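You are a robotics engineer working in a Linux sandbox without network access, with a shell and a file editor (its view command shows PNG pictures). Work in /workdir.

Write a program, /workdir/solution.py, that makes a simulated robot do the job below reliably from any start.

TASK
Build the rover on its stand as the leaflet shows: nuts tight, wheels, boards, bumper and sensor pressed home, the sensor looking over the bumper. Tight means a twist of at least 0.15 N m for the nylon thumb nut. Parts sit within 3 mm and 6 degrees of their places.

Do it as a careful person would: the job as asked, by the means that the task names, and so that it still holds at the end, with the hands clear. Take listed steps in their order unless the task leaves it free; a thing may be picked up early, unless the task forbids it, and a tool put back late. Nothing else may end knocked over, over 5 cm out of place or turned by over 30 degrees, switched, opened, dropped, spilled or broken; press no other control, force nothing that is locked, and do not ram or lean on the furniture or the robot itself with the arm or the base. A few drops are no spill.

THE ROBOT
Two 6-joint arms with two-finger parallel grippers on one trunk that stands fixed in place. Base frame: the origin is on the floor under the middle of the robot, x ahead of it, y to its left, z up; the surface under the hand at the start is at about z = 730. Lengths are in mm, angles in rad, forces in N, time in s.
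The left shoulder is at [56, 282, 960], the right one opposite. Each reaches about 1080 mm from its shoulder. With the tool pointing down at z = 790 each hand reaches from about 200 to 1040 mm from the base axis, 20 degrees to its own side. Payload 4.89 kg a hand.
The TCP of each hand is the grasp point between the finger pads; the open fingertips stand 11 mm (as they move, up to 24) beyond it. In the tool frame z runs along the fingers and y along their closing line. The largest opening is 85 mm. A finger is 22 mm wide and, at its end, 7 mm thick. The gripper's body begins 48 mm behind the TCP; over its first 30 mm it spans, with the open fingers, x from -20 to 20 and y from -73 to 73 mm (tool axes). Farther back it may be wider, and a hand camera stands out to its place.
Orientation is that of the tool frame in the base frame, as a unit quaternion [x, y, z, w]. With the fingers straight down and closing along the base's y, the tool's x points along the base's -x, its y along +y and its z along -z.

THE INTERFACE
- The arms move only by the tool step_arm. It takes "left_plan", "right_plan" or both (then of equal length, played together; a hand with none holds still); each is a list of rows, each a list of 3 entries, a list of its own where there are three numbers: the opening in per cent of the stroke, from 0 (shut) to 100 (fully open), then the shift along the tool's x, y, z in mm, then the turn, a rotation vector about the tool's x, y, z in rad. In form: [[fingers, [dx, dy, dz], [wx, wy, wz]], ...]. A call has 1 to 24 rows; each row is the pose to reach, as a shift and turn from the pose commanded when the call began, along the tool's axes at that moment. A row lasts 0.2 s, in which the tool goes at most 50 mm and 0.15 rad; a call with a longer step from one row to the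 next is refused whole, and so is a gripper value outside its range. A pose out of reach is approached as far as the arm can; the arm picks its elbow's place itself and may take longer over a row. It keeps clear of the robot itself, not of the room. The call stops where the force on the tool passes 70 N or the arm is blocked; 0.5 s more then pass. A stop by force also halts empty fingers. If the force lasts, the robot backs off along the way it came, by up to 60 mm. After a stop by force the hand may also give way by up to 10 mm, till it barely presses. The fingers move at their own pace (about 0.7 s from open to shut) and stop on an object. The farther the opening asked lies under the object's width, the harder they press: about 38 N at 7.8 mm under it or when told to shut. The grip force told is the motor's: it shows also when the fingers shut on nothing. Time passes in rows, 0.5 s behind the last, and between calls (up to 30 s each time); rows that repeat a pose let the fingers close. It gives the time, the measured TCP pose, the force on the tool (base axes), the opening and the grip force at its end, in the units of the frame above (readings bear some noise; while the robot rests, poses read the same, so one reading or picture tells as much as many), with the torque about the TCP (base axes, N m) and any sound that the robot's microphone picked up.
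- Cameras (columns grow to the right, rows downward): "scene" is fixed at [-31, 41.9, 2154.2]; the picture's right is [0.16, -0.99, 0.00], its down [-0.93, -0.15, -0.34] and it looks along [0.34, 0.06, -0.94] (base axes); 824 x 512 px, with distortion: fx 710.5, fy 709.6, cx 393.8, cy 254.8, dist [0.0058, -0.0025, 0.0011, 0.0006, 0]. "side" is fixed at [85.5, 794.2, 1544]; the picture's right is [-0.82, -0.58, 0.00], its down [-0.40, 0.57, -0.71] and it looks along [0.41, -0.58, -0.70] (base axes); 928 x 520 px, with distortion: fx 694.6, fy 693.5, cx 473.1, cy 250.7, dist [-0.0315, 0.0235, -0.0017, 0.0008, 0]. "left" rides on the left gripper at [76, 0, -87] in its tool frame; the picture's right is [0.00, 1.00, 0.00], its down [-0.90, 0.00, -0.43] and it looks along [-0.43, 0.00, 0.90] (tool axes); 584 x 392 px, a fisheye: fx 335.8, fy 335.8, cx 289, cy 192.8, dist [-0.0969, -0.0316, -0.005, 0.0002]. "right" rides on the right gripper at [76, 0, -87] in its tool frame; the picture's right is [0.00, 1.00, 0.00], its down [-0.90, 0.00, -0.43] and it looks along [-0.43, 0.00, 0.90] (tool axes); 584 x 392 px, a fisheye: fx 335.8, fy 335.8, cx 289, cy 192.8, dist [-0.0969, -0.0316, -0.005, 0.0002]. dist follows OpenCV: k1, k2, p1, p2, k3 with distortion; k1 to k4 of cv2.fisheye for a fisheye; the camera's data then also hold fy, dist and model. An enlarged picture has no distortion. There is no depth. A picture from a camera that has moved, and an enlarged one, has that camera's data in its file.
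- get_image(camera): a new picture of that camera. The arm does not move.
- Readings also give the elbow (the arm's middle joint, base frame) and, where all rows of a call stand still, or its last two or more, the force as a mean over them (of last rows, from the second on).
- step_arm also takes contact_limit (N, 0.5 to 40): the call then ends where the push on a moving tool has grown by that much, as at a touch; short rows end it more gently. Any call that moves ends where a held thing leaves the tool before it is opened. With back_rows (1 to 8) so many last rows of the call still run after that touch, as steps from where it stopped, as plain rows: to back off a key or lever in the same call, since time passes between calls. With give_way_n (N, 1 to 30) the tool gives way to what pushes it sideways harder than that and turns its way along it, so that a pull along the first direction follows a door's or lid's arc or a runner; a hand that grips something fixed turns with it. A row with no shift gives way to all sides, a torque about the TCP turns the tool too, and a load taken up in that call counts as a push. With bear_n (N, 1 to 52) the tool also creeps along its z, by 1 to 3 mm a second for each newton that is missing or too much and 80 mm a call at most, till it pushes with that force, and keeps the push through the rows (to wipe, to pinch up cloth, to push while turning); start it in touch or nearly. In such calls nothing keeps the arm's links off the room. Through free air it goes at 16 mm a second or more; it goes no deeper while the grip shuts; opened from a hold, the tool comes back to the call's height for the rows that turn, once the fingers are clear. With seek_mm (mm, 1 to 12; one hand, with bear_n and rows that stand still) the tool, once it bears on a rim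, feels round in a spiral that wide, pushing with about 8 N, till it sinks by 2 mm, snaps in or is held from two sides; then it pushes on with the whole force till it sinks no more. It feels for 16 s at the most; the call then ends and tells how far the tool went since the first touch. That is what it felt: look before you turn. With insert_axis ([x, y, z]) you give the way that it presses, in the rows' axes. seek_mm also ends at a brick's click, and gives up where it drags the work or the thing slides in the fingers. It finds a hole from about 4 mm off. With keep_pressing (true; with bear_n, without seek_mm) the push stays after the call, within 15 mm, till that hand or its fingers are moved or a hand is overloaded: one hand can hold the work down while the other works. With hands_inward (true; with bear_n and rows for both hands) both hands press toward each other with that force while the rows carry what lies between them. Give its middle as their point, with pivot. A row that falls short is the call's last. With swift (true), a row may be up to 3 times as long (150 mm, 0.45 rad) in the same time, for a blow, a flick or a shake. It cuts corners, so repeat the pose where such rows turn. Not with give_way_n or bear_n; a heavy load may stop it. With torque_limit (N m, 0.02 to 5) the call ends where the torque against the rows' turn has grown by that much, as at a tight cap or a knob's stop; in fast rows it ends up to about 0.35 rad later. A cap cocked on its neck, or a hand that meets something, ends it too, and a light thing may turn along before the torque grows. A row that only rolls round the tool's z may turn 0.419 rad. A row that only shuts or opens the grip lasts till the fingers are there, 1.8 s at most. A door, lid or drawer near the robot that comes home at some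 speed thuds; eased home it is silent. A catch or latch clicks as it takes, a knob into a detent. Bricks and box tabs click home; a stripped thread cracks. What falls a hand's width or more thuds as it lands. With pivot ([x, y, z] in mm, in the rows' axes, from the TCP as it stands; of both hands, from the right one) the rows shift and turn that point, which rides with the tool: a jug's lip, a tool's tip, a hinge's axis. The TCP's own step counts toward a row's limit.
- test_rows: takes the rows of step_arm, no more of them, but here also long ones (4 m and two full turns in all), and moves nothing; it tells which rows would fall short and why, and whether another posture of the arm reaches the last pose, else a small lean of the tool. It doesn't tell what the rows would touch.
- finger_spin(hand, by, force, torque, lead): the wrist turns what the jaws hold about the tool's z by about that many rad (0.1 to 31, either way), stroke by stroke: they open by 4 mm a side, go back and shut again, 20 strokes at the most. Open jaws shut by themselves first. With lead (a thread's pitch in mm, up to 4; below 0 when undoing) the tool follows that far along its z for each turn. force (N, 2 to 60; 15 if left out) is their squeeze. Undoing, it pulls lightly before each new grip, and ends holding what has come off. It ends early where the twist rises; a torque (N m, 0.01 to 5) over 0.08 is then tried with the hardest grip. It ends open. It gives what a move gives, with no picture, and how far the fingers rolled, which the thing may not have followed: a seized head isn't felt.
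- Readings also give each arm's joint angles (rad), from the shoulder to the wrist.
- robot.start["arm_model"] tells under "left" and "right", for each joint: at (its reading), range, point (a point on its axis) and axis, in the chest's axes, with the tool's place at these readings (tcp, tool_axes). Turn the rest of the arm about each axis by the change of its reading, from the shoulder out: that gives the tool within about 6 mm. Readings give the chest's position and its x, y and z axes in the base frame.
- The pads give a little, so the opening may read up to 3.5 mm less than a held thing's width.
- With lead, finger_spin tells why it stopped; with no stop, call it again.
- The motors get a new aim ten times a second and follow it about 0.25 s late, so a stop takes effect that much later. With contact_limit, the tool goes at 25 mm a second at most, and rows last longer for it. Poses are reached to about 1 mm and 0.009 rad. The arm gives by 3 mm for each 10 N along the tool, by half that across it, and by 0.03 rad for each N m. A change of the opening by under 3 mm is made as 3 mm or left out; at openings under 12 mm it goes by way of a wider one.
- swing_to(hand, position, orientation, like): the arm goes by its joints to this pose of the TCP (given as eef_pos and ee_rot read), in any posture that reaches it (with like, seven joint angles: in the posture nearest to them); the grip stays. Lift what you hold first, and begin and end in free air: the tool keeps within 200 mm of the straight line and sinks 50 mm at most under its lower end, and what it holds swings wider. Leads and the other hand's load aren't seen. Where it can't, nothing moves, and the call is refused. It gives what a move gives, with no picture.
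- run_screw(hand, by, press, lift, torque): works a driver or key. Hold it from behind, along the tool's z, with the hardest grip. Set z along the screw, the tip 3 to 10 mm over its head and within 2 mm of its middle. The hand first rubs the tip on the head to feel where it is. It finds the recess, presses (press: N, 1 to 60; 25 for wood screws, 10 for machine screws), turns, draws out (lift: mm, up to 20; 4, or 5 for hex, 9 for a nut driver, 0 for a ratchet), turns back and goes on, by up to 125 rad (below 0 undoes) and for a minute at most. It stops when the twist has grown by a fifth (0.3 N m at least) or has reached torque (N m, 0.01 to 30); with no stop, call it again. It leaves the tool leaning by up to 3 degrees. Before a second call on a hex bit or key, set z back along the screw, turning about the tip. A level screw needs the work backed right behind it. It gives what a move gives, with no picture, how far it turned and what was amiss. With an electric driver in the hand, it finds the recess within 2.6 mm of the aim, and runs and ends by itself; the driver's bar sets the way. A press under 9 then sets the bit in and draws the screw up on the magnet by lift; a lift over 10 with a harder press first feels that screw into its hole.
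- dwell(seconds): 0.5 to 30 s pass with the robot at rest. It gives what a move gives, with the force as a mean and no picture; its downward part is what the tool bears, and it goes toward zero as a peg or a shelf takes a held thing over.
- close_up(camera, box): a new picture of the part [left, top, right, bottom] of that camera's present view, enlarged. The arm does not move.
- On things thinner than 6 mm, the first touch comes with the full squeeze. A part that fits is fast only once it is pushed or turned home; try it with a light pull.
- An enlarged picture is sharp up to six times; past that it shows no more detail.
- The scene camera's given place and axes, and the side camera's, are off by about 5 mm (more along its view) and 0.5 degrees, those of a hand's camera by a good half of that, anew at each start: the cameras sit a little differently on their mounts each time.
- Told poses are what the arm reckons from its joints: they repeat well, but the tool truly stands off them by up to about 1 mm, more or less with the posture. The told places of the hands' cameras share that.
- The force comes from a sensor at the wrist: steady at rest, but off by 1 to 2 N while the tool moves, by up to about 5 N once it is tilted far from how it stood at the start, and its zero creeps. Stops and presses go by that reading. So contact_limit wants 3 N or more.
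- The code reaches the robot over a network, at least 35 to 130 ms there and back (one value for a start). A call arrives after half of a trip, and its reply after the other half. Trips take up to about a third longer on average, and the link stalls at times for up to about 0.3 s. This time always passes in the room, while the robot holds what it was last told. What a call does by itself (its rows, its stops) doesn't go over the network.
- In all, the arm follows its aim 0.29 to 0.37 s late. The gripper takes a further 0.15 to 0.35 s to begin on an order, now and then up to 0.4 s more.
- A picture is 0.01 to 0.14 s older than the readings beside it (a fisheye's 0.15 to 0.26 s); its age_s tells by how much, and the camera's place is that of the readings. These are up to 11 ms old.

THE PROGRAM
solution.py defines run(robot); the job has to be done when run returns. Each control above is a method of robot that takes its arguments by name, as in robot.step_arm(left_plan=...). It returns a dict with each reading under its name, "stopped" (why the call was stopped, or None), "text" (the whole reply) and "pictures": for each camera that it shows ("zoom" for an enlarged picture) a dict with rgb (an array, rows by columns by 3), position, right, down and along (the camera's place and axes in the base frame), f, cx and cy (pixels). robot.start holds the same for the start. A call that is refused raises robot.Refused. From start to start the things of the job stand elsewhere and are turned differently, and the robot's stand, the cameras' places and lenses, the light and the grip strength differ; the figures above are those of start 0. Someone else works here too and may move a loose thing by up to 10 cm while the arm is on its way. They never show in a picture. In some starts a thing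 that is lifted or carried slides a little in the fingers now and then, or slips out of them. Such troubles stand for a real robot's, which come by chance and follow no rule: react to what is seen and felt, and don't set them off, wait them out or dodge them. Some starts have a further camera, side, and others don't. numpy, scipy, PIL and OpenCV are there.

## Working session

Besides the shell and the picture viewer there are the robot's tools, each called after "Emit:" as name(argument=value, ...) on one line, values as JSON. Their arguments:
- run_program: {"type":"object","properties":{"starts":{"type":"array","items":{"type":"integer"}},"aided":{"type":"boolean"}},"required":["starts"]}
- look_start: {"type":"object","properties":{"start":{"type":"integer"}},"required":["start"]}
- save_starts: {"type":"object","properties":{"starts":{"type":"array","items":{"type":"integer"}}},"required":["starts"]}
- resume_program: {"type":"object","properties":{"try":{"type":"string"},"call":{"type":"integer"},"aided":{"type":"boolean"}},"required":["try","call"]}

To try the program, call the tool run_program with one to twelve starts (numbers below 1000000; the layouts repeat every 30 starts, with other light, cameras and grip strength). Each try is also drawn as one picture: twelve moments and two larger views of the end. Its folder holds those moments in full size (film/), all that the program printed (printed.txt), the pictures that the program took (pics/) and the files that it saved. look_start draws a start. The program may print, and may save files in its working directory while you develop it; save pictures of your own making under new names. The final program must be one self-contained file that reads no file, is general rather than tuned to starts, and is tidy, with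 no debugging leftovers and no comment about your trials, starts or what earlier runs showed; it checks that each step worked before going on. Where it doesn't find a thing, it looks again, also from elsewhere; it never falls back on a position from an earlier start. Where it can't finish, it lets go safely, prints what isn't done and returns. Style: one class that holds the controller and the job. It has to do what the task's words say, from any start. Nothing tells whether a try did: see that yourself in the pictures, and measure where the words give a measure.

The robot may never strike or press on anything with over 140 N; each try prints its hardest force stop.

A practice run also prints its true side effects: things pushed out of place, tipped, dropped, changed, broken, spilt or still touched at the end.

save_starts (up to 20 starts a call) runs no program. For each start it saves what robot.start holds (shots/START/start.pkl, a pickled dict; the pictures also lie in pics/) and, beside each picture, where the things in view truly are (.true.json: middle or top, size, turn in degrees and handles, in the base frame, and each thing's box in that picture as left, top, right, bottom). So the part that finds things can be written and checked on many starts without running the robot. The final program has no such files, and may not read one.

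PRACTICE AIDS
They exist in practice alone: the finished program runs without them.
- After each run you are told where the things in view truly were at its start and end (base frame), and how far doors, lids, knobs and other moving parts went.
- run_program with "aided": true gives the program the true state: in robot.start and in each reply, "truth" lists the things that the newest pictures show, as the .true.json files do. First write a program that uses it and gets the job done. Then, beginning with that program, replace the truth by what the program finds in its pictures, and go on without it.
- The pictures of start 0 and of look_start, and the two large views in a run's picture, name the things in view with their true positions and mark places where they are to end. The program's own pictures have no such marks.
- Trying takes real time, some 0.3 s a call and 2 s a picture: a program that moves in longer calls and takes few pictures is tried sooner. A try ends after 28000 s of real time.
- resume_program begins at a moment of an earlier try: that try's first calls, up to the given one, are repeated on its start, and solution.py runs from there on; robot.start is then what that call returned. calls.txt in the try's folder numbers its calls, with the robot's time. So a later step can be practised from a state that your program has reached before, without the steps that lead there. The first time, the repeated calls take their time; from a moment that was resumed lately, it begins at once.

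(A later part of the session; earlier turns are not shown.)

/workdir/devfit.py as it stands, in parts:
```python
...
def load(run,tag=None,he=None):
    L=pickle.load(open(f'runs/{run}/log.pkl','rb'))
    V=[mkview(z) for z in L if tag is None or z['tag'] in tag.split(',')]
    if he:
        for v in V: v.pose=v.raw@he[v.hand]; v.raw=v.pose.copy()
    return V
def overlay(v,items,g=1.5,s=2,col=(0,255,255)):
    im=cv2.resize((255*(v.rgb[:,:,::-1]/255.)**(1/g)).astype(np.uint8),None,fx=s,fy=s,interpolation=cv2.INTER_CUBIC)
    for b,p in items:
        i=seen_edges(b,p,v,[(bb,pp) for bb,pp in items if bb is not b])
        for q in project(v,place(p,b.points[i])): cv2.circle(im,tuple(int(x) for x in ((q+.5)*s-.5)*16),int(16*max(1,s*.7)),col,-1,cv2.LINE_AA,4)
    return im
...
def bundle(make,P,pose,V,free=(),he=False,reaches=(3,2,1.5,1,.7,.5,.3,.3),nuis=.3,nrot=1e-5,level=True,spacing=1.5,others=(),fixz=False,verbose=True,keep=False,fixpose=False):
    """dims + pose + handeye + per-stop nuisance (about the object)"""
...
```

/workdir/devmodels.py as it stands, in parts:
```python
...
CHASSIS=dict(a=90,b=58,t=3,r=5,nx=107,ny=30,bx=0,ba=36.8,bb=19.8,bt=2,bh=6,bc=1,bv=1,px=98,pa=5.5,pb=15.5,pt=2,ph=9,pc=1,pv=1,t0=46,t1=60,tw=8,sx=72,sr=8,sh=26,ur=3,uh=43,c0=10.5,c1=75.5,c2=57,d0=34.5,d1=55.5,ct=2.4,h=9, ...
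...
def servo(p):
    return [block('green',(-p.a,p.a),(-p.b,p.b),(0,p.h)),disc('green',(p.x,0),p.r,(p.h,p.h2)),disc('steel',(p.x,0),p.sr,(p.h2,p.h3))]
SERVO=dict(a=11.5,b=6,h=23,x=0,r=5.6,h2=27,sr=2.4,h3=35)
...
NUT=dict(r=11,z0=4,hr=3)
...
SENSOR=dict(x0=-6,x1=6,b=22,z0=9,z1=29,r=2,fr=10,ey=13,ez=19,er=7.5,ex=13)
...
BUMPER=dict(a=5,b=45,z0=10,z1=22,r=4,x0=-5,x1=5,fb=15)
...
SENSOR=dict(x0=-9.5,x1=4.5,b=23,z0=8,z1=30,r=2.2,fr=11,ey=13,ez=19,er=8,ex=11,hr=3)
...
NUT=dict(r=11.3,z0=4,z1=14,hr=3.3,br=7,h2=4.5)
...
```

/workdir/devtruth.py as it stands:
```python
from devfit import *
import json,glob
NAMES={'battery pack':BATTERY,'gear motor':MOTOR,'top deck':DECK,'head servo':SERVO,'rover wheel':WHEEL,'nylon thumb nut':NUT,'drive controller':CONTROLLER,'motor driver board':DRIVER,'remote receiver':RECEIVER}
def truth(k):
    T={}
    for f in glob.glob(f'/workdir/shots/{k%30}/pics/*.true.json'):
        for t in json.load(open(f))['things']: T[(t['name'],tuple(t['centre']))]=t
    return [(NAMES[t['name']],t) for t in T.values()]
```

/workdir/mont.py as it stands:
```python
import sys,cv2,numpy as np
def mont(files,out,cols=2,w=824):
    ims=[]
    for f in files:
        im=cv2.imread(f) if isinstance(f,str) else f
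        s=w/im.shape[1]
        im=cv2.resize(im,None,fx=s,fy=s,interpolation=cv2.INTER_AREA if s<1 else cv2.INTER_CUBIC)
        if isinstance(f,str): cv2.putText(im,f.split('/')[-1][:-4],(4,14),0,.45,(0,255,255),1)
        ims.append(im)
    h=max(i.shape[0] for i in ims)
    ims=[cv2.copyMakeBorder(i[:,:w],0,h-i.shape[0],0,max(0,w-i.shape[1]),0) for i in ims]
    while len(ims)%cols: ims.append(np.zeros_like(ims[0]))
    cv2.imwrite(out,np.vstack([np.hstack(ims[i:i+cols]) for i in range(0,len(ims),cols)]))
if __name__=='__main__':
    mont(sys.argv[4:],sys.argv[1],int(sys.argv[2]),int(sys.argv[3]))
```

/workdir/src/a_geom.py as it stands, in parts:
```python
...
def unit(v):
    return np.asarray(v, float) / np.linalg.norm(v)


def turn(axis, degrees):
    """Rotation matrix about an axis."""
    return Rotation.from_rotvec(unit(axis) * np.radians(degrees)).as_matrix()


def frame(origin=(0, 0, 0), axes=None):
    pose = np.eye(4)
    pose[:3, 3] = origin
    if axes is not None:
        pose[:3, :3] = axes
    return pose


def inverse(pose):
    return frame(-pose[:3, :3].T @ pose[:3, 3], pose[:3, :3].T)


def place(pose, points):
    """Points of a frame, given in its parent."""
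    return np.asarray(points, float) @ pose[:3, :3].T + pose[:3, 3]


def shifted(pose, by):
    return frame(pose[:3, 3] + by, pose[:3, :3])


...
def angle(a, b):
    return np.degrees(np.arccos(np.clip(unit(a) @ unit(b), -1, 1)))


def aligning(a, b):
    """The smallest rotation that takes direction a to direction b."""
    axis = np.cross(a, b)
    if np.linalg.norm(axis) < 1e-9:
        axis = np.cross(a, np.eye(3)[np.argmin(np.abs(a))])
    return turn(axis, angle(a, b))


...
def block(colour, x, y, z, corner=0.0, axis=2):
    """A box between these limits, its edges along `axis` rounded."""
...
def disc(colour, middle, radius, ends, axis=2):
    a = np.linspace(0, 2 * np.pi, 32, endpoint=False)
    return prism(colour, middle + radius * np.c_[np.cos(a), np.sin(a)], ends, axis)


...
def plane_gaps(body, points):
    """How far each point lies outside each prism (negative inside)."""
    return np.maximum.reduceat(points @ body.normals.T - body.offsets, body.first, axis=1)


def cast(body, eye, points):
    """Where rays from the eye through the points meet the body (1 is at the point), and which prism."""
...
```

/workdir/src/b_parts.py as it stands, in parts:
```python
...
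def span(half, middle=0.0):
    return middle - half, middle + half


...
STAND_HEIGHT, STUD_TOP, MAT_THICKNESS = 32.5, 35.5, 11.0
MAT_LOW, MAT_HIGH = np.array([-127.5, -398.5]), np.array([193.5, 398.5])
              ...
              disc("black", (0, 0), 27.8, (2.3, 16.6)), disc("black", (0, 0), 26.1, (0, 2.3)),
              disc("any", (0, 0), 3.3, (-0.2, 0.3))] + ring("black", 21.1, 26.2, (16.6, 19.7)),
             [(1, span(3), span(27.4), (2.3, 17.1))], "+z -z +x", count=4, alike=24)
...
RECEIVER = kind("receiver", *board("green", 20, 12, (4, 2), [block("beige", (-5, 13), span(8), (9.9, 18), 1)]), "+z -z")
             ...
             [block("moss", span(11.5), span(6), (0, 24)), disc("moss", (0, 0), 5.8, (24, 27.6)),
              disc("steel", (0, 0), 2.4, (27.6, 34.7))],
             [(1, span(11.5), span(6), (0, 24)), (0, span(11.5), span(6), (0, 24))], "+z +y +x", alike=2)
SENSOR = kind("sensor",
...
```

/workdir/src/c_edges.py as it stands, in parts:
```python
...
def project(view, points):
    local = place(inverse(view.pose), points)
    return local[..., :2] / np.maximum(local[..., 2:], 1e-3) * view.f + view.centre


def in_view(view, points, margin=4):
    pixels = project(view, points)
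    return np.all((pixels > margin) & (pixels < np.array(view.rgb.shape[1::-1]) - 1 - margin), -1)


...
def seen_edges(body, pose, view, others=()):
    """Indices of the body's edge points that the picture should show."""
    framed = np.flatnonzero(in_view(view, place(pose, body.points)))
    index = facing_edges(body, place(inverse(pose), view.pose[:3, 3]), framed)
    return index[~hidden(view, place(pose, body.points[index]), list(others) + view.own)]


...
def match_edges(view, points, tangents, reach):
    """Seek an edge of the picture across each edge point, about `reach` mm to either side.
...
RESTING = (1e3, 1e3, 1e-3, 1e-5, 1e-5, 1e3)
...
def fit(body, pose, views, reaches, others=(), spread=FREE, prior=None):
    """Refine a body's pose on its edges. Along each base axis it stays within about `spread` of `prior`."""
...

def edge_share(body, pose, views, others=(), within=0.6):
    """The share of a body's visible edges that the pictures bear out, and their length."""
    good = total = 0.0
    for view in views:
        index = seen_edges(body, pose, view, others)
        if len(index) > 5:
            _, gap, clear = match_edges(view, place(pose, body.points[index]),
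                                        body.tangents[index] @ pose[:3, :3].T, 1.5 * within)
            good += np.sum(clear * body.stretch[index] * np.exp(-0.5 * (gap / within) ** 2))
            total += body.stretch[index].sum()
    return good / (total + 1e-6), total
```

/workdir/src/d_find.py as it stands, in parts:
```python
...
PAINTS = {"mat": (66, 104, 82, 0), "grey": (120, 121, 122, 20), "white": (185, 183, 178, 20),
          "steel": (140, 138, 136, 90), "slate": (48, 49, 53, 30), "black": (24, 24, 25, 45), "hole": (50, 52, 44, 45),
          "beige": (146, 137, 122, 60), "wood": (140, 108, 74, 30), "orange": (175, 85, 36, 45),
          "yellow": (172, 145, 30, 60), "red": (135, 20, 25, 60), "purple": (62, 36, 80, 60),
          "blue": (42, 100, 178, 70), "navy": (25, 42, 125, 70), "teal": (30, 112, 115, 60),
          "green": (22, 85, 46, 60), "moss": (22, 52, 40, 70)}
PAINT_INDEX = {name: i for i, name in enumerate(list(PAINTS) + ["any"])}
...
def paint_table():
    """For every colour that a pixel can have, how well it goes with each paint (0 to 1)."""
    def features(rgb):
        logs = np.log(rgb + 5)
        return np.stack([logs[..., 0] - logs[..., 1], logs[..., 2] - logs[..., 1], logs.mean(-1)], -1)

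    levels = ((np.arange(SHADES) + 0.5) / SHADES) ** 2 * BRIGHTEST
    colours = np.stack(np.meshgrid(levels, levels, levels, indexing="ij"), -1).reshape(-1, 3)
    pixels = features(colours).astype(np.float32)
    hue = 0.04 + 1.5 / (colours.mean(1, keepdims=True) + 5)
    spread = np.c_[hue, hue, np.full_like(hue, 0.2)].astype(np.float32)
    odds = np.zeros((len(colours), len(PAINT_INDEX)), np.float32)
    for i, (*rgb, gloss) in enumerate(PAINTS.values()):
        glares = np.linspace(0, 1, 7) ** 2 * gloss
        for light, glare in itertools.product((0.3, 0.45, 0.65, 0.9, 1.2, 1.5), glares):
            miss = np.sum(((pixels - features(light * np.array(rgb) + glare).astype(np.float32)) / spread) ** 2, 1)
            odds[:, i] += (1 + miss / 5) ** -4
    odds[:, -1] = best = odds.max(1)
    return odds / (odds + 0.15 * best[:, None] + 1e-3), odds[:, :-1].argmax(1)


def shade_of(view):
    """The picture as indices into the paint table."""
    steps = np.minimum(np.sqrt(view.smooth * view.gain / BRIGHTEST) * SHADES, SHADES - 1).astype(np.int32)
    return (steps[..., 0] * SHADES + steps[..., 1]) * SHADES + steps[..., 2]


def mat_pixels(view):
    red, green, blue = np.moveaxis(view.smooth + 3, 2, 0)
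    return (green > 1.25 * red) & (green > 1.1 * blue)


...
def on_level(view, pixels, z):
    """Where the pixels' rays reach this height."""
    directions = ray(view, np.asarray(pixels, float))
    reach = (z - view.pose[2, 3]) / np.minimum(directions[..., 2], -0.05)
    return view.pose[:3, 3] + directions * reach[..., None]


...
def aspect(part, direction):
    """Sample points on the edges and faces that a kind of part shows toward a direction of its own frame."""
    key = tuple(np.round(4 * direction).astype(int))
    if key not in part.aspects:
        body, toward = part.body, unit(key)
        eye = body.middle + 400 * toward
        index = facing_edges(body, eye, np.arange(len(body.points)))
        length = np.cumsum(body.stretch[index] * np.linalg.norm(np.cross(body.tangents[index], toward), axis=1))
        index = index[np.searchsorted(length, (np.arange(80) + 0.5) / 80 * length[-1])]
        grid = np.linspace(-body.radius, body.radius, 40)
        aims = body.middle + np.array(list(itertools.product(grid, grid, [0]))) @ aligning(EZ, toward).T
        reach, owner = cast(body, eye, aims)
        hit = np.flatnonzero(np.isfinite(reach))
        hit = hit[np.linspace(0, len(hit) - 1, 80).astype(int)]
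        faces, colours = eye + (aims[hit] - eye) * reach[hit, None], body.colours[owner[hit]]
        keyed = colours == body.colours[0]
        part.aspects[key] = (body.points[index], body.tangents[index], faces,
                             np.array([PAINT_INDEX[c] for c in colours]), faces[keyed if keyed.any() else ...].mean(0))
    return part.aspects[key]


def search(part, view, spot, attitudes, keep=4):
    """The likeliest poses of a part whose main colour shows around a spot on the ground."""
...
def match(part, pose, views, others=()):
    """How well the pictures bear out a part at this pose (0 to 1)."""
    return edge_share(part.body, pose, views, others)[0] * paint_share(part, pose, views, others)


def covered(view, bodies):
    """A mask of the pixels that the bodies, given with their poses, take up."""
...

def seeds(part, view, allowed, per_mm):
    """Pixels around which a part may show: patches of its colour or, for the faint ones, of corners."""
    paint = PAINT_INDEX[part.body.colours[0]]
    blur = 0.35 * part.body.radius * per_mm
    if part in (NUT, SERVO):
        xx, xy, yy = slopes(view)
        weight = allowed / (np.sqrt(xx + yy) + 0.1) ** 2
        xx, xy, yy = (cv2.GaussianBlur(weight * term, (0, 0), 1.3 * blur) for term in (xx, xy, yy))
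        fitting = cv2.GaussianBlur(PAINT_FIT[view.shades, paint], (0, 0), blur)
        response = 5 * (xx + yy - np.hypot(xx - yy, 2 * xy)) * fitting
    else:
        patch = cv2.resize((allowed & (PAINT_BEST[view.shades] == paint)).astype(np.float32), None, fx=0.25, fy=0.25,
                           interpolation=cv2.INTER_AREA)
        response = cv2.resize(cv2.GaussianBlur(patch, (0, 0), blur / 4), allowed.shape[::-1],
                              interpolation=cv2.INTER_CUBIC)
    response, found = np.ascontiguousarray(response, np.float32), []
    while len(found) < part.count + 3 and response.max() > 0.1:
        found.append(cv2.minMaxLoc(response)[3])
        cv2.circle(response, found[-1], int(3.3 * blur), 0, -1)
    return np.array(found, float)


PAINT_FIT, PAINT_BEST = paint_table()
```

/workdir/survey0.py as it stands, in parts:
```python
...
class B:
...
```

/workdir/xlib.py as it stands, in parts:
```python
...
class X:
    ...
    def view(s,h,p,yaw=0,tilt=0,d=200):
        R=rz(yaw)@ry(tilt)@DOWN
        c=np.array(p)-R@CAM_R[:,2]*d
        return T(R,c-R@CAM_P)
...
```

View /workdir/v/a.png

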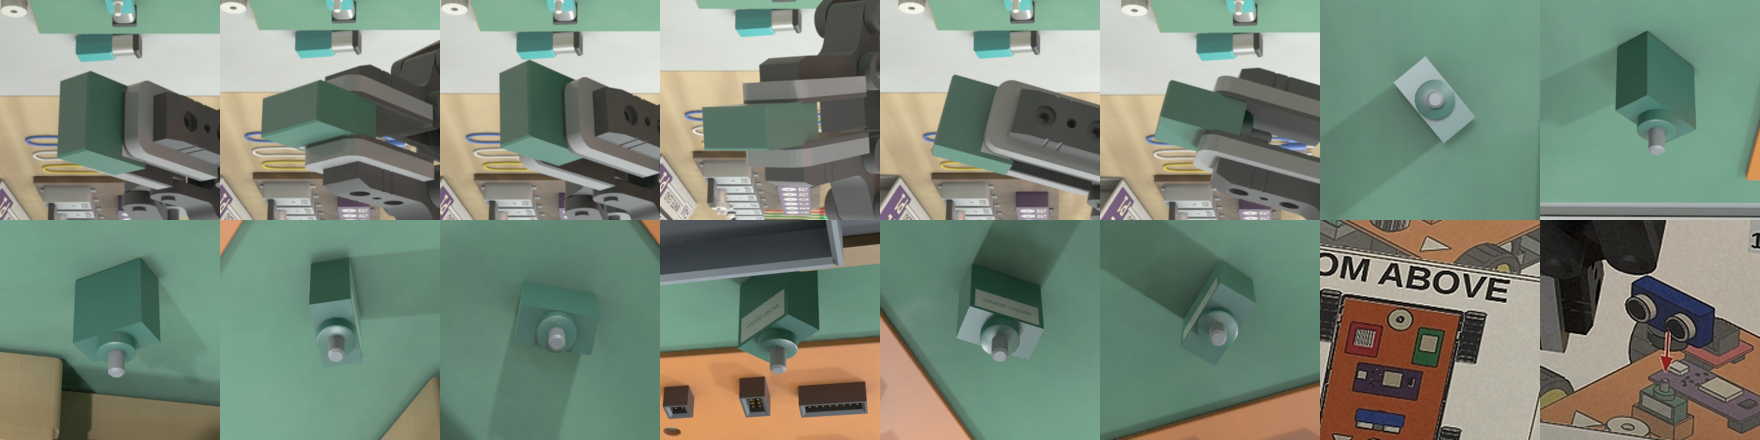

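```bash
cd /workdir && python -c "
from devmodels import *
he=pickle.load(open('he1.pkl','rb'))
V=load('006_start0','servo',he)
def sv(p): return servo(p)+[block('grey',(-p.la,p.la),(p.b-.3,p.b+.1),(p.l0,p.l1))]
for yaw in (40,220):
  P=dict(a=11.5,b=6,h=24,x=0,r=5.8,h2=27.6,sr=2.4,h3=34.7,la=10,l0=13.5,l1=22.5)
  P,pose,_=bundle(sv,P,frame((621,197,741),turn(EZ,yaw)),V,free=('la','l0','l1'),reaches=(2,1.5,1,.7,.5,.3,.3),nuis=.5)
"
python - <<'EOF'
s=open('/workdir/src/d_find.py').read()
s=s.replace('"navy": (25, 42, 125, 70)','"navy": (27, 52, 132, 70)').replace("if part in (NUT, SERVO):","if part in (NUT, SERVO, RECEIVER):")
s=s.replace("(allowed & (PAINT_BEST[view.shades] == paint)).astype(np.float32)","(allowed & (PAINT_FIT[view.shades, paint] > 0.75)).astype(np.float32)")
s=s.replace("return odds / (odds + 0.15 * best[:, None] + 1e-3), odds[:, :-1].argmax(1)","return odds / (odds + 0.15 * best[:, None] + 1e-3)").replace("PAINT_FIT, PAINT_BEST =","PAINT_FIT =")
s=s.replace('''PAINT_FIT = paint_table()''','''def sphere(count):
    """Directions spread evenly all round."""
    z = 1 - (2 * np.arange(count) + 1) / count
    a = np.arange(count) * np.pi * (3 - np.sqrt(5))
    return np.c_[np.sqrt(1 - z * z) * np.cos(a), np.sqrt(1 - z * z) * np.sin(a), z]


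def levelled(part, pose):
    """The pose turned about the part's middle into its nearest way of resting, and by how many degrees."""
    up = pose[2, :3]
    ups = [rest[2] for rest in part.rests]
    if part.round:
        ups = [EZ, -EZ, unit([up[0] + 1e-9, up[1], 0])]
    lying = pose[:3, :3] @ max(ups, key=lambda u: u @ up)
    pivot = frame(place(pose, part.body.middle))
    return pivot @ frame(axes=aligning(lying, EZ)) @ inverse(pivot) @ pose, angle(lying, EZ)


def lowest(part, pose):
    return place(pose, part.body.hull)[:, 2].min()


def overlap(a, b):
    """Whether two things would take up the same room."""
    if np.linalg.norm(middle_of(a) - middle_of(b)) > a.part.body.radius + b.part.body.radius:
        return False
    for one, other in ((a, b), (b, a)):
        body = one.part.body
        inner = np.vstack([body.middle, (body.hull[::3] + body.middle) / 2])
        if np.mean(plane_gaps(other.part.body, place(inverse(other.pose) @ one.pose, inner)).min(1) < 0) > 0.15:
            return True
    return np.linalg.norm(middle_of(a) - middle_of(b)) < 12


def middle_of(thing):
    return place(thing.pose, thing.part.body.middle)


PAINT_FIT = paint_table()''')
open('/workdir/src/d_find.py','w').write(s)
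EOF
cat > src/i_scan.py <<'EOF'
    # ------------------------------------------------------------ keeping track of the loose parts

    def ground(self, points):
        """The height of the mat or the table under these points."""
        local = place(inverse(self.bench), points)[..., :2]
        on_mat = np.all((local > MAT_LOW) & (local < MAT_HIGH), -1)
        return self.bench[2, 3] - STAND_HEIGHT - MAT_THICKNESS * ~on_mat

    def bodies(self, but=None):
        """All that is known to stand on the table, as solids with their poses."""
        return [(LEAFLET, self.bench)] + [(t.part.body, t.pose) for t in self.things if t is not but]

    def attitudes(self, part, spot, any_way):
        """The ways a part may lie at a spot: flat, or leaning down from an edge of the mat."""
        if part.round:
            return np.array([aligning(EZ, up) for up in np.vstack([EZ, -EZ, sphere(200)])])
        yaws = [turn(EZ, a) for a in np.arange(0, 360, 7.5)]
        if any_way:
            return np.array([yaw @ aligning(up, EZ) for up in sphere(70) for yaw in yaws[::2]])
        ways = [yaw @ rest for rest in part.rests for yaw in yaws]
        local = place(inverse(self.bench), spot)
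        for axis, (sign, edge) in itertools.product((0, 1), ((-1, MAT_LOW), (1, MAT_HIGH))):
            if -12 < sign * (local[axis] - edge[axis]) < part.body.radius + 12:
                hinge = np.cross(EZ, sign * self.bench[:3, axis])
                ways += [turn(hinge, lean) @ way for lean in (14, 28, 42, 56) for way in ways[:len(yaws)]]
        return np.array(ways)

    def refit(self, thing, views, reaches=(2.5, 1.5, 1, 0.7, 0.5)):
        """Fit a loose thing to the pictures, resting flat if it seems to; gives how well it matches."""
        part, others = thing.part, self.bodies(but=thing)
        pose = fit(part.body, thing.pose, views, reaches, others, (30, 30, 6, 0.3, 0.3, 1))
        options = [(match(part, pose, views, others), pose)]
        flat, lean = levelled(part, pose)
        mat = self.bench[2, 3] - STAND_HEIGHT
        level = mat if lowest(part, flat) > mat - MAT_THICKNESS / 2 else mat - MAT_THICKNESS
        if lean < 12 and lowest(part, flat) < mat + 8:
            sight = place(flat, part.body.middle) - views[0].pose[:3, 3]
            flat = shifted(flat, sight / sight[2] * (level - lowest(part, flat)))
            flat = fit(part.body, flat, views, (1.2, 0.8, 0.5), others, RESTING)
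            options.append((match(part, flat, views, others) + 0.02, flat))
        thing.match, thing.pose = max(options, key=lambda option: option[0])
        return thing.match

    def sightings(self, part, view, margin, any_way):
        """All parts of a kind that one picture shows on ground that is not yet accounted for."""
        rows, columns = np.indices(view.shades.shape)
        mat = self.bench[2, 3] - STAND_HEIGHT
        local = place(inverse(self.bench), on_level(view, np.dstack([columns, rows])[::4, ::4], mat))[..., :2]
        near = np.all((local > MAT_LOW - margin) & (local < MAT_HIGH + [TABLE_RIM, margin]), -1)
        allowed = cv2.resize(near.astype(np.uint8), view.shades.shape[::-1]) > 0
        allowed &= ~covered(view, [(body, pose) for body, pose in self.bodies() + view.own])
        found = []
        for pixel in seeds(part, view, allowed, view.f / (view.pose[2, 3] - mat)):
            spot = on_level(view, pixel, self.ground(on_level(view, pixel, mat + 10)))
            tries = [loose(part, pose) for pose in search(part, view, spot, self.attitudes(part, spot, any_way))]
            tries = [t for t in tries if in_view(view, place(t.pose, part.body.hull), 0).mean() > 0.85]
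            if tries:
                best = max(tries, key=lambda thing: self.refit(thing, [view]))
                if best.match > SEEN:
                    found.append(best)
        return found

    def missing(self, part):
        held = sum(hand.load is not None and hand.load.part is part for hand in self.hands.values())
        return part.count - held - sum(thing.part is part for thing in self.things)

    def scan(self, views, margin=110, any_way=False):
        """Search the pictures for the parts whose places are not known."""
        for part in LOOSE:
            if self.missing(part):
                found = [thing for view in views for thing in self.sightings(part, view, margin, any_way)]
                for thing in sorted(found, key=lambda thing: -thing.match):
                    if self.missing(part) and not any(overlap(thing, other) for other in self.things):
                        self.things.append(thing)

EOF
cat > t2.py <<'EOF'
import time,sys
from devtruth import *
SEEN=.25; TABLE_RIM=60
def loose(part,pose): return Record(part=part,pose=pose,match=0,fitted=False)
exec('class B:\n'+open('src/i_scan.py').read())
CH={0:(588,85),1:(639,-64),2:(639,-65),3:(638,-16),4:(686,35),5:(689,35),6:(635,35),7:(588,86),8:(589,-17),9:(539,37),10:(588,-67),11:(540,-13)}
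ims=[]
for k in map(int,sys.argv[1:]):
    V=load(f'009_start{k}'); C=frame((*CH[k],773.5),turn(EZ,180))
    ch={v.hand:fit(CHASSIS.body,C,[v],(5,3,2,1,1),spread=LEVEL) for v in V if v.tag=='chassis'}
    Ct=frame((round((CH[k][0]-38.5)/50)*50+38.5,round((CH[k][1]-35)/50)*50+35,773.5),turn(EZ,180))
    T=[v for v in V if v.tag=='tile']
    for v in T:
        v.pose=Ct@inverse(ch[v.hand])@v.pose
        px=np.vstack([w.smooth[mat_pixels(w)][::9] for w in V if w.hand==v.hand and w.tag=='tile']); v.gain=(np.array(PAINTS['mat'][:3])/np.median(px,0)).astype(np.float32); v.shades=shade_of(v)
    b=B(); b.bench=Ct; b.things=[loose(CHASSIS,Ct)]; b.hands={}
    allf=[]; old=b.sightings
    def spy(*a): f=old(*a); allf.extend(f); return f
    b.sightings=spy
    t0=time.time(); b.scan(T); out=[]
    for part,t in truth(k):
        c=[x for x in b.things if x.part is part]
        if not c: out.append(f'MISS {part.name}'); continue
        x=min(c,key=lambda x:np.linalg.norm(middle_of(x)-t['centre'])); d=np.linalg.norm(middle_of(x)-t['centre']); tilt=angle(x.pose[:3,2],EZ)
        dy=0 if part.round or t['tilt']>3 else (np.degrees(np.arctan2(x.pose[1,0],x.pose[0,0]))-t['yaw']-{'battery':90,'motor':180,'motor driver':90,'receiver':90,'deck':-90}.get(part.name,0)+180/len(part.turns))%(360/len(part.turns))-180/len(part.turns)
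        if d>4 or abs(tilt-t['tilt'])>5 or abs(dy)>4 or x.match<.4: out.append(f"{part.name} d{d:.0f} tilt {tilt:.0f}/{t['tilt']} dy{dy:.0f} m{x.match:.2f}")
    false=[(f.part.name,round(f.match,2)) for f in allf if not any(x.part is f.part and np.linalg.norm(middle_of(x)-middle_of(f))<12 for x in b.things)]
    print(k,f'{time.time()-t0:.0f}s',len(b.things),out,[(x.part.name,round(angle(x.pose[:3,2],EZ)),round(x.match,2)) for x in b.things if x.part in(SENSOR,BUMPER)],'false',false)
EOF
python t2.py 0 1 2 3 4 5 2>&1 | sed 's/np.float64//g' & python t2.py 6 7 8 9 10 11 2>&1 | sed 's/np.float64//g'; wait
```

```text
pose [621.09 196.9  741.3 ] [-0.   0.  40.1] med 0.058 inl 0.77 nuis [0.21 0.42 0.26 0.   0.   0.  ]
{'la': 9.96, 'l0': 11.29, 'l1': 22.3}
pose [621.09 196.9  741.3 ] [   0.     -0.   -139.87] med 0.05 inl 0.82 nuis [0.21 0.42 0.26 0.   0.   0.  ]
{'la': 10.05, 'l0': 13.85, 'l1': 22.97}
0 45s 19 ['battery d14 tilt 0/0 dy-1 m0.25', 'motor d4 tilt 1/0 dy-0 m0.64', 'motor d5 tilt 90/90 dy0 m0.56', 'nut d7 tilt 3/0 dy0 m0.57', 'motor driver d2 tilt 5/0 dy-2 m0.54'] [('bumper', 3, (0.8)), ('sensor', 0, (0.57))] false [('bumper', (0.33)), ('receiver', (0.25)), ('servo', (0.26)), ('servo', (0.27)), ('servo', (0.29)), ('servo', (0.27)), ('nut', (0.35)), ('nut', (0.26)), ('nut', (0.3)), ('nut', (0.27)), ('nut', (0.28)), ('nut', (0.28)), ('nut', (0.26)), ('nut', (0.33)), ('nut', (0.36)), ('nut', (0.38))]
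1 25s 19 ['battery d16 tilt 9/0 dy-0 m0.28', 'wheel d1 tilt 180/0 dy0 m0.53', 'nut d2 tilt 19/0 dy0 m0.73', 'nut d9 tilt 15/0 dy0 m0.63', 'receiver d7 tilt 17/0 dy180 m0.56'] [('bumper', 3, (0.82)), ('sensor', 1, (0.69))] false [('bumper', (0.43)), ('receiver', (0.41)), ('receiver', (0.42)), ('receiver', (0.35)), ('servo', (0.32)), ('servo', (0.31)), ('servo', (0.3)), ('nut', (0.32)), ('nut', (0.25)), ('nut', (0.32)), ('nut', (0.28)), ('nut', (0.28)), ('nut', (0.27)), ('nut', (0.42)), ('nut', (0.26)), ('nut', (0.26)), ('nut', (0.43)), ('nut', (0.26)), ('nut', (0.27)), ('nut', (0.27)), ('nut', (0.34)), ('nut', (0.34)), ('nut', (0.35))]
2 23s 19 ['battery d14 tilt 0/0 dy-0 m0.31', 'servo d4 tilt 93/90 dy0 m0.45', 'nut d4 tilt 12/0 dy0 m0.77', 'nut d7 tilt 10/0 dy0 m0.73', 'controller d7 tilt 20/0 dy-8 m0.38'] [('bumper', 0, (0.63)), ('sensor', 0, (0.6))] false [('bumper', (0.36)), ('bumper', (0.46)), ('servo', (0.3)), ('nut', (0.37)), ('nut', (0.3)), ('nut', (0.32)), ('nut', (0.28)), ('nut', (0.28)), ('nut', (0.29)), ('nut', (0.39)), ('nut', (0.28)), ('nut', (0.38)), ('nut', (0.42)), ('nut', (0.28)), ('nut', (0.34))]
3 20s 18 ['MISS battery', 'motor d5 tilt 14/16 dy0 m0.63', 'wheel d1 tilt 180/0 dy0 m0.54', 'nut d5 tilt 12/0 dy0 m0.70', 'receiver d7 tilt 12/0 dy176 m0.44'] [('bumper', 0, (0.59)), ('sensor', 89, (0.69))] false [('bumper', (0.38)), ('bumper', (0.33)), ('receiver', (0.33)), ('receiver', (0.35)), ('servo', (0.26)), ('servo', (0.25)), ('nut', (0.35)), ('nut', (0.29)), ('nut', (0.29)), ('nut', (0.28)), ('nut', (0.29)), ('nut', (0.31)), ('nut', (0.27)), ('nut', (0.41)), ('nut', (0.41)), ('nut', (0.48)), ('nut', (0.45)), ('nut', (0.49)), ('nut', (0.26)), ('nut', (0.41)), ('nut', (0.33))]
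4 27s 18 ['MISS battery', 'wheel d1 tilt 180/0 dy0 m0.54', 'nut d2 tilt 18/0 dy0 m0.79', 'nut d6 tilt 15/0 dy0 m0.71'] [('bumper', 6, (0.32)), ('sensor', 2, (0.71))] false [('sensor', (0.26)), ('sensor', (0.27)), ('servo', (0.31)), ('servo', (0.29)), ('servo', (0.29)), ('servo', (0.27)), ('servo', (0.26)), ('servo', (0.26)), ('nut', (0.27)), ('nut', (0.28)), ('nut', (0.31)), ('nut', (0.32)), ('nut', (0.34)), ('nut', (0.41)), ('nut', (0.28)), ('nut', (0.27)), ('nut', (0.26)), ('nut', (0.37)), ('nut', (0.3)), ('nut', (0.28)), ('nut', (0.37)), ('nut', (0.35)), ('nut', (0.46)), ('nut', (0.36)), ('nut', (0.27))]
5 28s 19 ['battery d15 tilt 6/0 dy0 m0.30', 'nut d105 tilt 14/0 dy0 m0.76', 'nut d6 tilt 14/0 dy0 m0.76'] [('bumper', 3, (0.81)), ('sensor', 0, (0.64))] false [('battery', (0.3)), ('bumper', (0.39)), ('nut', (0.36)), ('nut', (0.27)), ('nut', (0.28)), ('nut', (0.26)), ('nut', (0.27)), ('nut', (0.27)), ('nut', (0.3)), ('nut', (0.38)), ('nut', (0.38)), ('nut', (0.28)), ('nut', (0.35)), ('nut', (0.3)), ('nut', (0.35)), ('nut', (0.28)), ('nut', (0.35))]
6 48s 19 ['battery d14 tilt 8/0 dy0 m0.28', 'nut d9 tilt 6/0 dy0 m0.69'] [('bumper', 7, (0.42)), ('sensor', 0, (0.56))] false [('bumper', (0.37)), ('servo', (0.27)), ('servo', (0.28)), ('servo', (0.26)), ('servo', (0.26)), ('servo', (0.25)), ('nut', (0.33)), ('nut', (0.42)), ('nut', (0.37)), ('nut', (0.35)), ('nut', (0.31)), ('nut', (0.33)), ('nut', (0.27)), ('nut', (0.31)), ('nut', (0.3)), ('nut', (0.31)), ('nut', (0.26)), ('nut', (0.34)), ('nut', (0.32)), ('nut', (0.3)), ('nut', (0.41)), ('nut', (0.26)), ('nut', (0.27)), ('nut', (0.39)), ('nut', (0.27)), ('nut', (0.25))]
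7 29s 19 ['battery d14 tilt 0/0 dy0 m0.33', 'motor d2 tilt 6/0 dy-1 m0.60', 'servo d1 tilt 6/0 dy0 m0.63', 'controller d8 tilt 20/0 dy-8 m0.37', 'motor driver d1 tilt 6/0 dy1 m0.71', 'receiver d3 tilt 20/0 dy0 m0.38'] [('bumper', 5, (0.38)), ('sensor', 0, (0.63))] false [('battery', (0.32)), ('bumper', (0.32)), ('servo', (0.28)), ('servo', (0.26)), ('servo', (0.26)), ('nut', (0.37)), ('nut', (0.27)), ('nut', (0.31)), ('nut', (0.25)), ('nut', (0.32)), ('nut', (0.3)), ('nut', (0.28)), ('nut', (0.34)), ('nut', (0.35)), ('nut', (0.27)), ('nut', (0.27)), ('nut', (0.28)), ('nut', (0.31))]
8 20s 19 ['battery d14 tilt 0/0 dy-0 m0.32', 'motor d6 tilt 6/0 dy1 m0.65', 'wheel d0 tilt 180/0 dy0 m0.53', 'nut d8 tilt 7/0 dy0 m0.72'] [('bumper', 8, (0.38)), ('sensor', 0, (0.53))] false [('battery', (0.32)), ('receiver', (0.29)), ('receiver', (0.3)), ('servo', (0.29)), ('servo', (0.28)), ('nut', (0.29)), ('nut', (0.41)), ('nut', (0.33)), ('nut', (0.35)), ('nut', (0.29)), ('nut', (0.32)), ('nut', (0.37)), ('nut', (0.3)), ('nut', (0.28))]
9 25s 18 ['MISS battery', 'wheel d0 tilt 180/0 dy0 m0.55', 'nut d7 tilt 10/0 dy0 m0.75', 'controller d6 tilt 0/0 dy-0 m0.36'] [('bumper', 6, (0.81)), ('sensor', 0, (0.55))] false [('bumper', (0.39)), ('bumper', (0.27)), ('servo', (0.33)), ('servo', (0.28)), ('servo', (0.27)), ('servo', (0.26)), ('nut', (0.27)), ('nut', (0.26)), ('nut', (0.47)), ('nut', (0.3)), ('nut', (0.3)), ('nut', (0.28)), ('nut', (0.28)), ('nut', (0.39)), ('nut', (0.48)), ('nut', (0.45)), ('nut', (0.46)), ('nut', (0.46)), ('nut', (0.42)), ('nut', (0.45)), ('nut', (0.27)), ('nut', (0.39)), ('nut', (0.3)), ('nut', (0.31)), ('nut', (0.36))]
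10 28s 18 ['MISS battery', 'servo d5 tilt 92/90 dy0 m0.43', 'wheel d2 tilt 11/0 dy0 m0.53', 'nut d2 tilt 22/0 dy0 m0.75', 'nut d5 tilt 13/0 dy0 m0.75', 'controller d6 tilt 0/0 dy-0 m0.30'] [('bumper', 0, (0.85)), ('sensor', 7, (0.56))] false [('servo', (0.36)), ('servo', (0.33)), ('nut', (0.26)), ('nut', (0.4)), ('nut', (0.29)), ('nut', (0.25)), ('nut', (0.26)), ('nut', (0.26)), ('nut', (0.29)), ('nut', (0.31)), ('nut', (0.28)), ('nut', (0.27)), ('nut', (0.36))]
11 23s 19 ['battery d15 tilt 1/0 dy-0 m0.30', 'wheel d0 tilt 180/0 dy0 m0.57', 'nut d3 tilt 20/0 dy0 m0.71', 'nut d9 tilt 8/0 dy0 m0.64', 'controller d5 tilt 15/0 dy1 m0.39', 'receiver d5 tilt 22/22 dy0 m0.63'] [('bumper', 9, (0.83)), ('sensor', 7, (0.5))] false [('battery', (0.29)), ('bumper', (0.43)), ('bumper', (0.29)), ('nut', (0.29)), ('nut', (0.28)), ('nut', (0.29)), ('nut', (0.27)), ('nut', (0.3)), ('nut', (0.42)), ('nut', (0.34)), ('nut', (0.32)), ('nut', (0.36)), ('nut', (0.37)), ('nut', (0.38)), ('nut', (0.36)), ('nut', (0.37)), ('nut', (0.25)), ('nut', (0.27))]
```

```bash
cd /workdir && python - <<'EOF'
s=open('src/c_edges.py').read()
a=s.index('def edge_share')
s=s[:a]+'''def boldness(body, eye, index):
    """The length that edge points show, less where the same paint lies on both sides."""
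    points = body.points[index]
    across = np.cross(body.tangents[index], points - eye) / np.linalg.norm(points - eye, axis=1, keepdims=True)
    length = np.linalg.norm(across, axis=1)
    aside = 0.6 * across / (length[:, None] + 1e-9)
    reach, owner = cast(body, eye, np.vstack([points + aside, points - aside]))
    one, other = np.where(np.isfinite(reach), body.colours[owner], "").reshape(2, -1)
    return body.stretch[index] * length * np.where(one == other, 0.25, 1.0)


def edge_share(body, pose, views, others=(), within=0.6):
    """The share of a body's visible edges that the pictures bear out."""
    good = total = 0.0
    for view in views:
        index = seen_edges(body, pose, view, others)
        if len(index) > 5:
            _, gap, clear = match_edges(view, place(pose, body.points[index]),
                                        body.tangents[index] @ pose[:3, :3].T, 1.5 * within)
            weight = boldness(body, place(inverse(pose), view.pose[:3, 3]), index)
            good += np.sum(weight * np.clip(1.6 * clear - 0.4, 0, 1) * np.exp(-0.5 * (gap / within) ** 2))
            total += weight.sum()
    return good / (total + 1e-6)
'''
open('src/c_edges.py','w').write(s)
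s=open('src/d_find.py').read()
s=s.replace("edge_share(part.body, pose, views, others)[0]","edge_share(part.body, pose, views, others)")
s=s.replace("np.cumsum(body.stretch[index] * np.linalg.norm(np.cross(body.tangents[index], toward), axis=1))","np.cumsum(boldness(body, eye, index))")
a=s.index('def seeds'); b=s.index('def sphere')
s=s[:a]+'''def seeds(part, view, allowed, per_mm):
    """Pixels around which a part may show: patches of its colour or, for the faint ones, of corners."""
    colour, rings = part.body.prisms[0]
    size = np.linalg.norm(rings - rings.mean((0, 1)), axis=2).max() * per_mm / 2
    fitting = PAINT_FIT[view.shades, PAINT_INDEX[colour]]

    def halved(image):
        return cv2.resize(image.astype(np.float32), None, fx=0.5, fy=0.5, interpolation=cv2.INTER_AREA)

    def gathered(image):
        return cv2.GaussianBlur(image, (0, 0), 0.55 * size)

    if part in (NUT, SERVO, RECEIVER):
        xx, xy, yy = slopes(view)
        weight = allowed * (xx + yy > 0.05 ** 2) / (np.sqrt(xx + yy) + 0.1) ** 2
        xx, xy, yy = (gathered(halved(weight * term)) for term in (xx, xy, yy))
        patch, response = None, 5 * (xx + yy - np.hypot(xx - yy, 2 * xy)) * gathered(halved(fitting))
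    else:
        patch = halved(allowed & (fitting > 0.75))
        response = gathered(patch)
    found = []
    while len(found) < part.count + 3 and response.max() > 0.08:
        peak = np.array(cv2.minMaxLoc(response)[3], float)
        cv2.circle(response, np.int32(peak), int(1.7 * size), 0, -1)
        if patch is not None:
            pixels = np.argwhere(patch > 0.5)[:, ::-1]
            for _ in range(5):
                near = np.linalg.norm(pixels - peak, axis=1) < 1.2 * size
                peak = pixels[near].mean(0) if near.any() else peak
        if all(np.linalg.norm(2 * peak - other) > size for other in found):
            found.append(2 * peak + 0.5)
    return found


'''+s[b:]
open('src/d_find.py','w').write(s)
s=open('src/b_parts.py').read()
s=s.replace('''              disc("steel", (0, 0), 2.4, (27.6, 34.7))],
             [(1, span(11.5), span(6), (0, 24)), (0, span(11.5), span(6), (0, 24))], "+z +y +x", alike=2)''','''              disc("steel", (0, 0), 2.4, (27.6, 34.7)), block("white", span(10), (5.7, 6.1), (13.9, 23))],
             [(1, span(11.5), span(6), (0, 24)), (0, span(11.5), span(6), (0, 24))], "+z +y -y +x -x")''').replace('disc("any", (0, 0), 3.3, (-0.2, 0.3))','disc("hole", (0, 0), 3.1, (-0.2, 0.3))')
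open('src/b_parts.py','w').write(s)
s=open('src/i_scan.py').read()
a=s.index('    def attitudes'); b=s.index('    def sightings')
s=s[:a]+'''    def slopes_at(self, part, spot):
        """The directions in which a part at this spot may lean down from an edge of the mat."""
        local = place(inverse(self.bench), spot)
        return [sign * self.bench[:3, axis] for axis in (0, 1) for sign, edge in ((-1, MAT_LOW), (1, MAT_HIGH))
                if -9 < sign * (local[axis] - edge[axis]) < part.body.radius + 9]

    def attitudes(self, part, spot, any_way):
        """The ways a part may lie at a spot."""
        yaws = [turn(EZ, a) for a in np.arange(0, 360, 7.5)]
        slopes = self.slopes_at(part, spot)
        if part.round:
            ups = list(sphere(200)) if slopes or any_way else [yaw[:, 0] for yaw in yaws]
            return np.array([aligning(EZ, up) for up in [EZ, -EZ] + ups])
        if any_way:
            return np.array([yaw @ aligning(up, EZ) for up in sphere(70) for yaw in yaws[::2]])
        return np.array([yaw @ rest for rest in part.rests for yaw in yaws]
                        + [turn(np.cross(EZ, slope), lean) @ yaw
                           for slope in slopes for lean in (14, 28, 42, 56) for yaw in yaws])

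    def refit(self, thing, views, reaches=(2.5, 1.5, 1, 0.7)):
        """Fit a loose thing to the pictures, resting flat if it seems to; gives how well it matches."""
        part, others = thing.part, self.bodies(but=thing)
        pose = fit(part.body, thing.pose, views, reaches, others, (30, 30, 3, 0.1, 0.1, 1))
        options = [(match(part, pose, views, others), pose)]
        flat, lean = levelled(part, pose)
        if lean < 25 and lowest(part, flat) < self.bench[2, 3] - STAND_HEIGHT + 9:
            middle = place(flat, part.body.middle)
            sight = middle - views[0].pose[:3, 3]
            flat = shifted(flat, sight / sight[2] * (self.ground(middle) - lowest(part, flat)))
            flat = fit(part.body, flat, views, (1.5, 1, 0.7), others, RESTING)
            likelier = 0.03 if self.slopes_at(part, middle) else 0.1
            options.append((match(part, flat, views, others) * (1 + likelier + 0.03 * (flat[2, 2] > 0.9)), flat))
        thing.match, thing.pose = max(options, key=lambda option: option[0])
        return thing.match

'''+s[b:]
open('src/i_scan.py','w').write(s)
s=open('t2.py').read()
s=s.replace("def spy(*a): f=old(*a); allf.extend(f); return f","def spy(*a):\n        f=old(*a); allf.extend(f)\n        for x in f: x.view=a[1]\n        return f")
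s=s.replace("m{x.match:.2f}\")","m{x.match:.2f}\"); show(x)").replace("ims=[]","""ims=[]
def show(x):
    v=x.view; im=overlay(v,[(x.part.body,x.pose)],1.2,s=2); c=(project(v,middle_of(x))*2).astype(int); r=int(x.part.body.radius*4.5)+10
    im=cv2.resize(cv2.getRectSubPix(im,(2*r,2*r),(float(c[0]),float(c[1]))),(200,200),interpolation=cv2.INTER_AREA); cv2.putText(im,f'{k} {x.part.name[:5]} {x.match:.2f}',(2,12),0,.45,(0,0,255),1); ims.append(im)""")
s=s.replace("false=[(f.part.name,round(f.match,2)) for f in allf if not","false=[(f.part.name,round(f.match,2),show(f))[:2] for f in allf if f.match>.36 and not").replace("d>4 or","d>6 or").replace("if d>6","if d>6").replace("x.match<.4","x.match<.45")
s=s.replace("    false=","    [show(x) for x in b.things if x.part in(SENSOR,BUMPER) and x.match<.5]\n    false=")
s+="mont(ims,f'v/t{sys.argv[1]}.png',8,200)\n"
open('t2.py','w').write(s)
EOF
export OMP_NUM_THREADS=1 OPENBLAS_NUM_THREADS=1; python t2.py 0 1 2 3 4 5 2>&1 | sed 's/np.float64//g' > v/o1 & python t2.py 6 7 8 9 10 11 2>&1 | sed 's/np.float64//g' >v/o2; wait; cat v/o1 v/o2; python mont.py v/a.png 1 1600 v/t0.png v/t6.png
```

```text
0 17s 19 ['battery d14 tilt 0/0 dy-1 m0.31', 'servo d2 tilt 0/0 dy-180 m0.54'] [('bumper', 0, (0.84)), ('sensor', 0, (0.67))] false [('nut', (0.37)), ('nut', (0.41)), ('nut', (0.41)), ('nut', (0.37)), ('nut', (0.41))]
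1 17s 19 [] [('bumper', 3, (0.83)), ('sensor', 0, (0.73))] false [('nut', (0.38)), ('nut', (0.36))]
2 20s 19 ['nut d2 tilt 9/0 dy0 m0.78'] [('bumper', 0, (0.84)), ('sensor', 0, (0.71))] false [('nut', (0.39)), ('nut', (0.39)), ('nut', (0.36)), ('nut', (0.38))]
3 16s 19 ['battery d13 tilt 0/0 dy0 m0.34', 'servo d1 tilt 0/0 dy-179 m0.54', 'nut d3 tilt 14/0 dy0 m0.71'] [('bumper', 7, (0.84)), ('sensor', 90, (0.76))] false [('nut', (0.42)), ('nut', (0.42)), ('nut', (0.37))]
4 19s 18 ['battery d14 tilt 0/0 dy0 m0.32', 'servo d0 tilt 0/0 dy-179 m0.68', 'nut d2 tilt 19/0 dy0 m0.81'] [('sensor', 0, (0.82))] false [('servo', (0.41)), ('nut', (0.38)), ('nut', (0.39)), ('nut', (0.43)), ('nut', (0.36))]
5 15s 19 ['servo d1 tilt 0/0 dy180 m0.63', 'nut d3 tilt 16/0 dy0 m0.74', 'nut d3 tilt 10/0 dy0 m0.72'] [('bumper', 0, (0.84)), ('sensor', 0, (0.75))] false [('nut', (0.43))]
6 17s 18 ['motor d5 tilt 5/0 dy-1 m0.64', 'servo d11 tilt 0/0 dy-179 m0.49', 'nut d2 tilt 6/0 dy0 m0.65'] [('sensor', 0, (0.68))] false [('nut', (0.39)), ('nut', (0.39)), ('nut', (0.44))]
7 16s 18 ['battery d14 tilt 0/0 dy0 m0.35', 'servo d1 tilt 6/0 dy0 m0.69'] [('sensor', 0, (0.76))] false [('nut', (0.39)), ('nut', (0.39))]
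8 17s 18 ['battery d14 tilt 0/0 dy-0 m0.35', 'motor d5 tilt 6/0 dy1 m0.72', 'servo d1 tilt 5/0 dy-0 m0.69'] [('sensor', 0, (0.59))] false [('nut', (0.37)), ('nut', (0.37)), ('nut', (0.36))]
9 19s 19 ['battery d8 tilt 0/0 dy0 m0.36', 'motor d7 tilt 14/18 dy0 m0.42', 'servo d11 tilt 0/0 dy0 m0.67'] [('bumper', 6, (0.83)), ('sensor', 1, (0.56))] false [('nut', (0.37)), ('nut', (0.39)), ('nut', (0.59)), ('nut', (0.44)), ('nut', (0.37)), ('nut', (0.36))]
10 17s 19 ['battery d14 tilt 5/0 dy-1 m0.31', 'nut d3 tilt 11/0 dy0 m0.75'] [('bumper', 0, (0.96)), ('sensor', 7, (0.56))] false [('servo', (0.44)), ('nut', (0.61)), ('nut', (0.36)), ('nut', (0.38)), ('nut', (0.43))]
11 15s 19 ['servo d0 tilt 0/0 dy180 m0.62', 'nut d3 tilt 10/0 dy0 m0.62', 'receiver d11 tilt 28/22 dy0 m0.57'] [('bumper', 8, (0.84)), ('sensor', 4, (0.52))] false [('nut', (0.36)), ('nut', (0.37)), ('nut', (0.37))]
```

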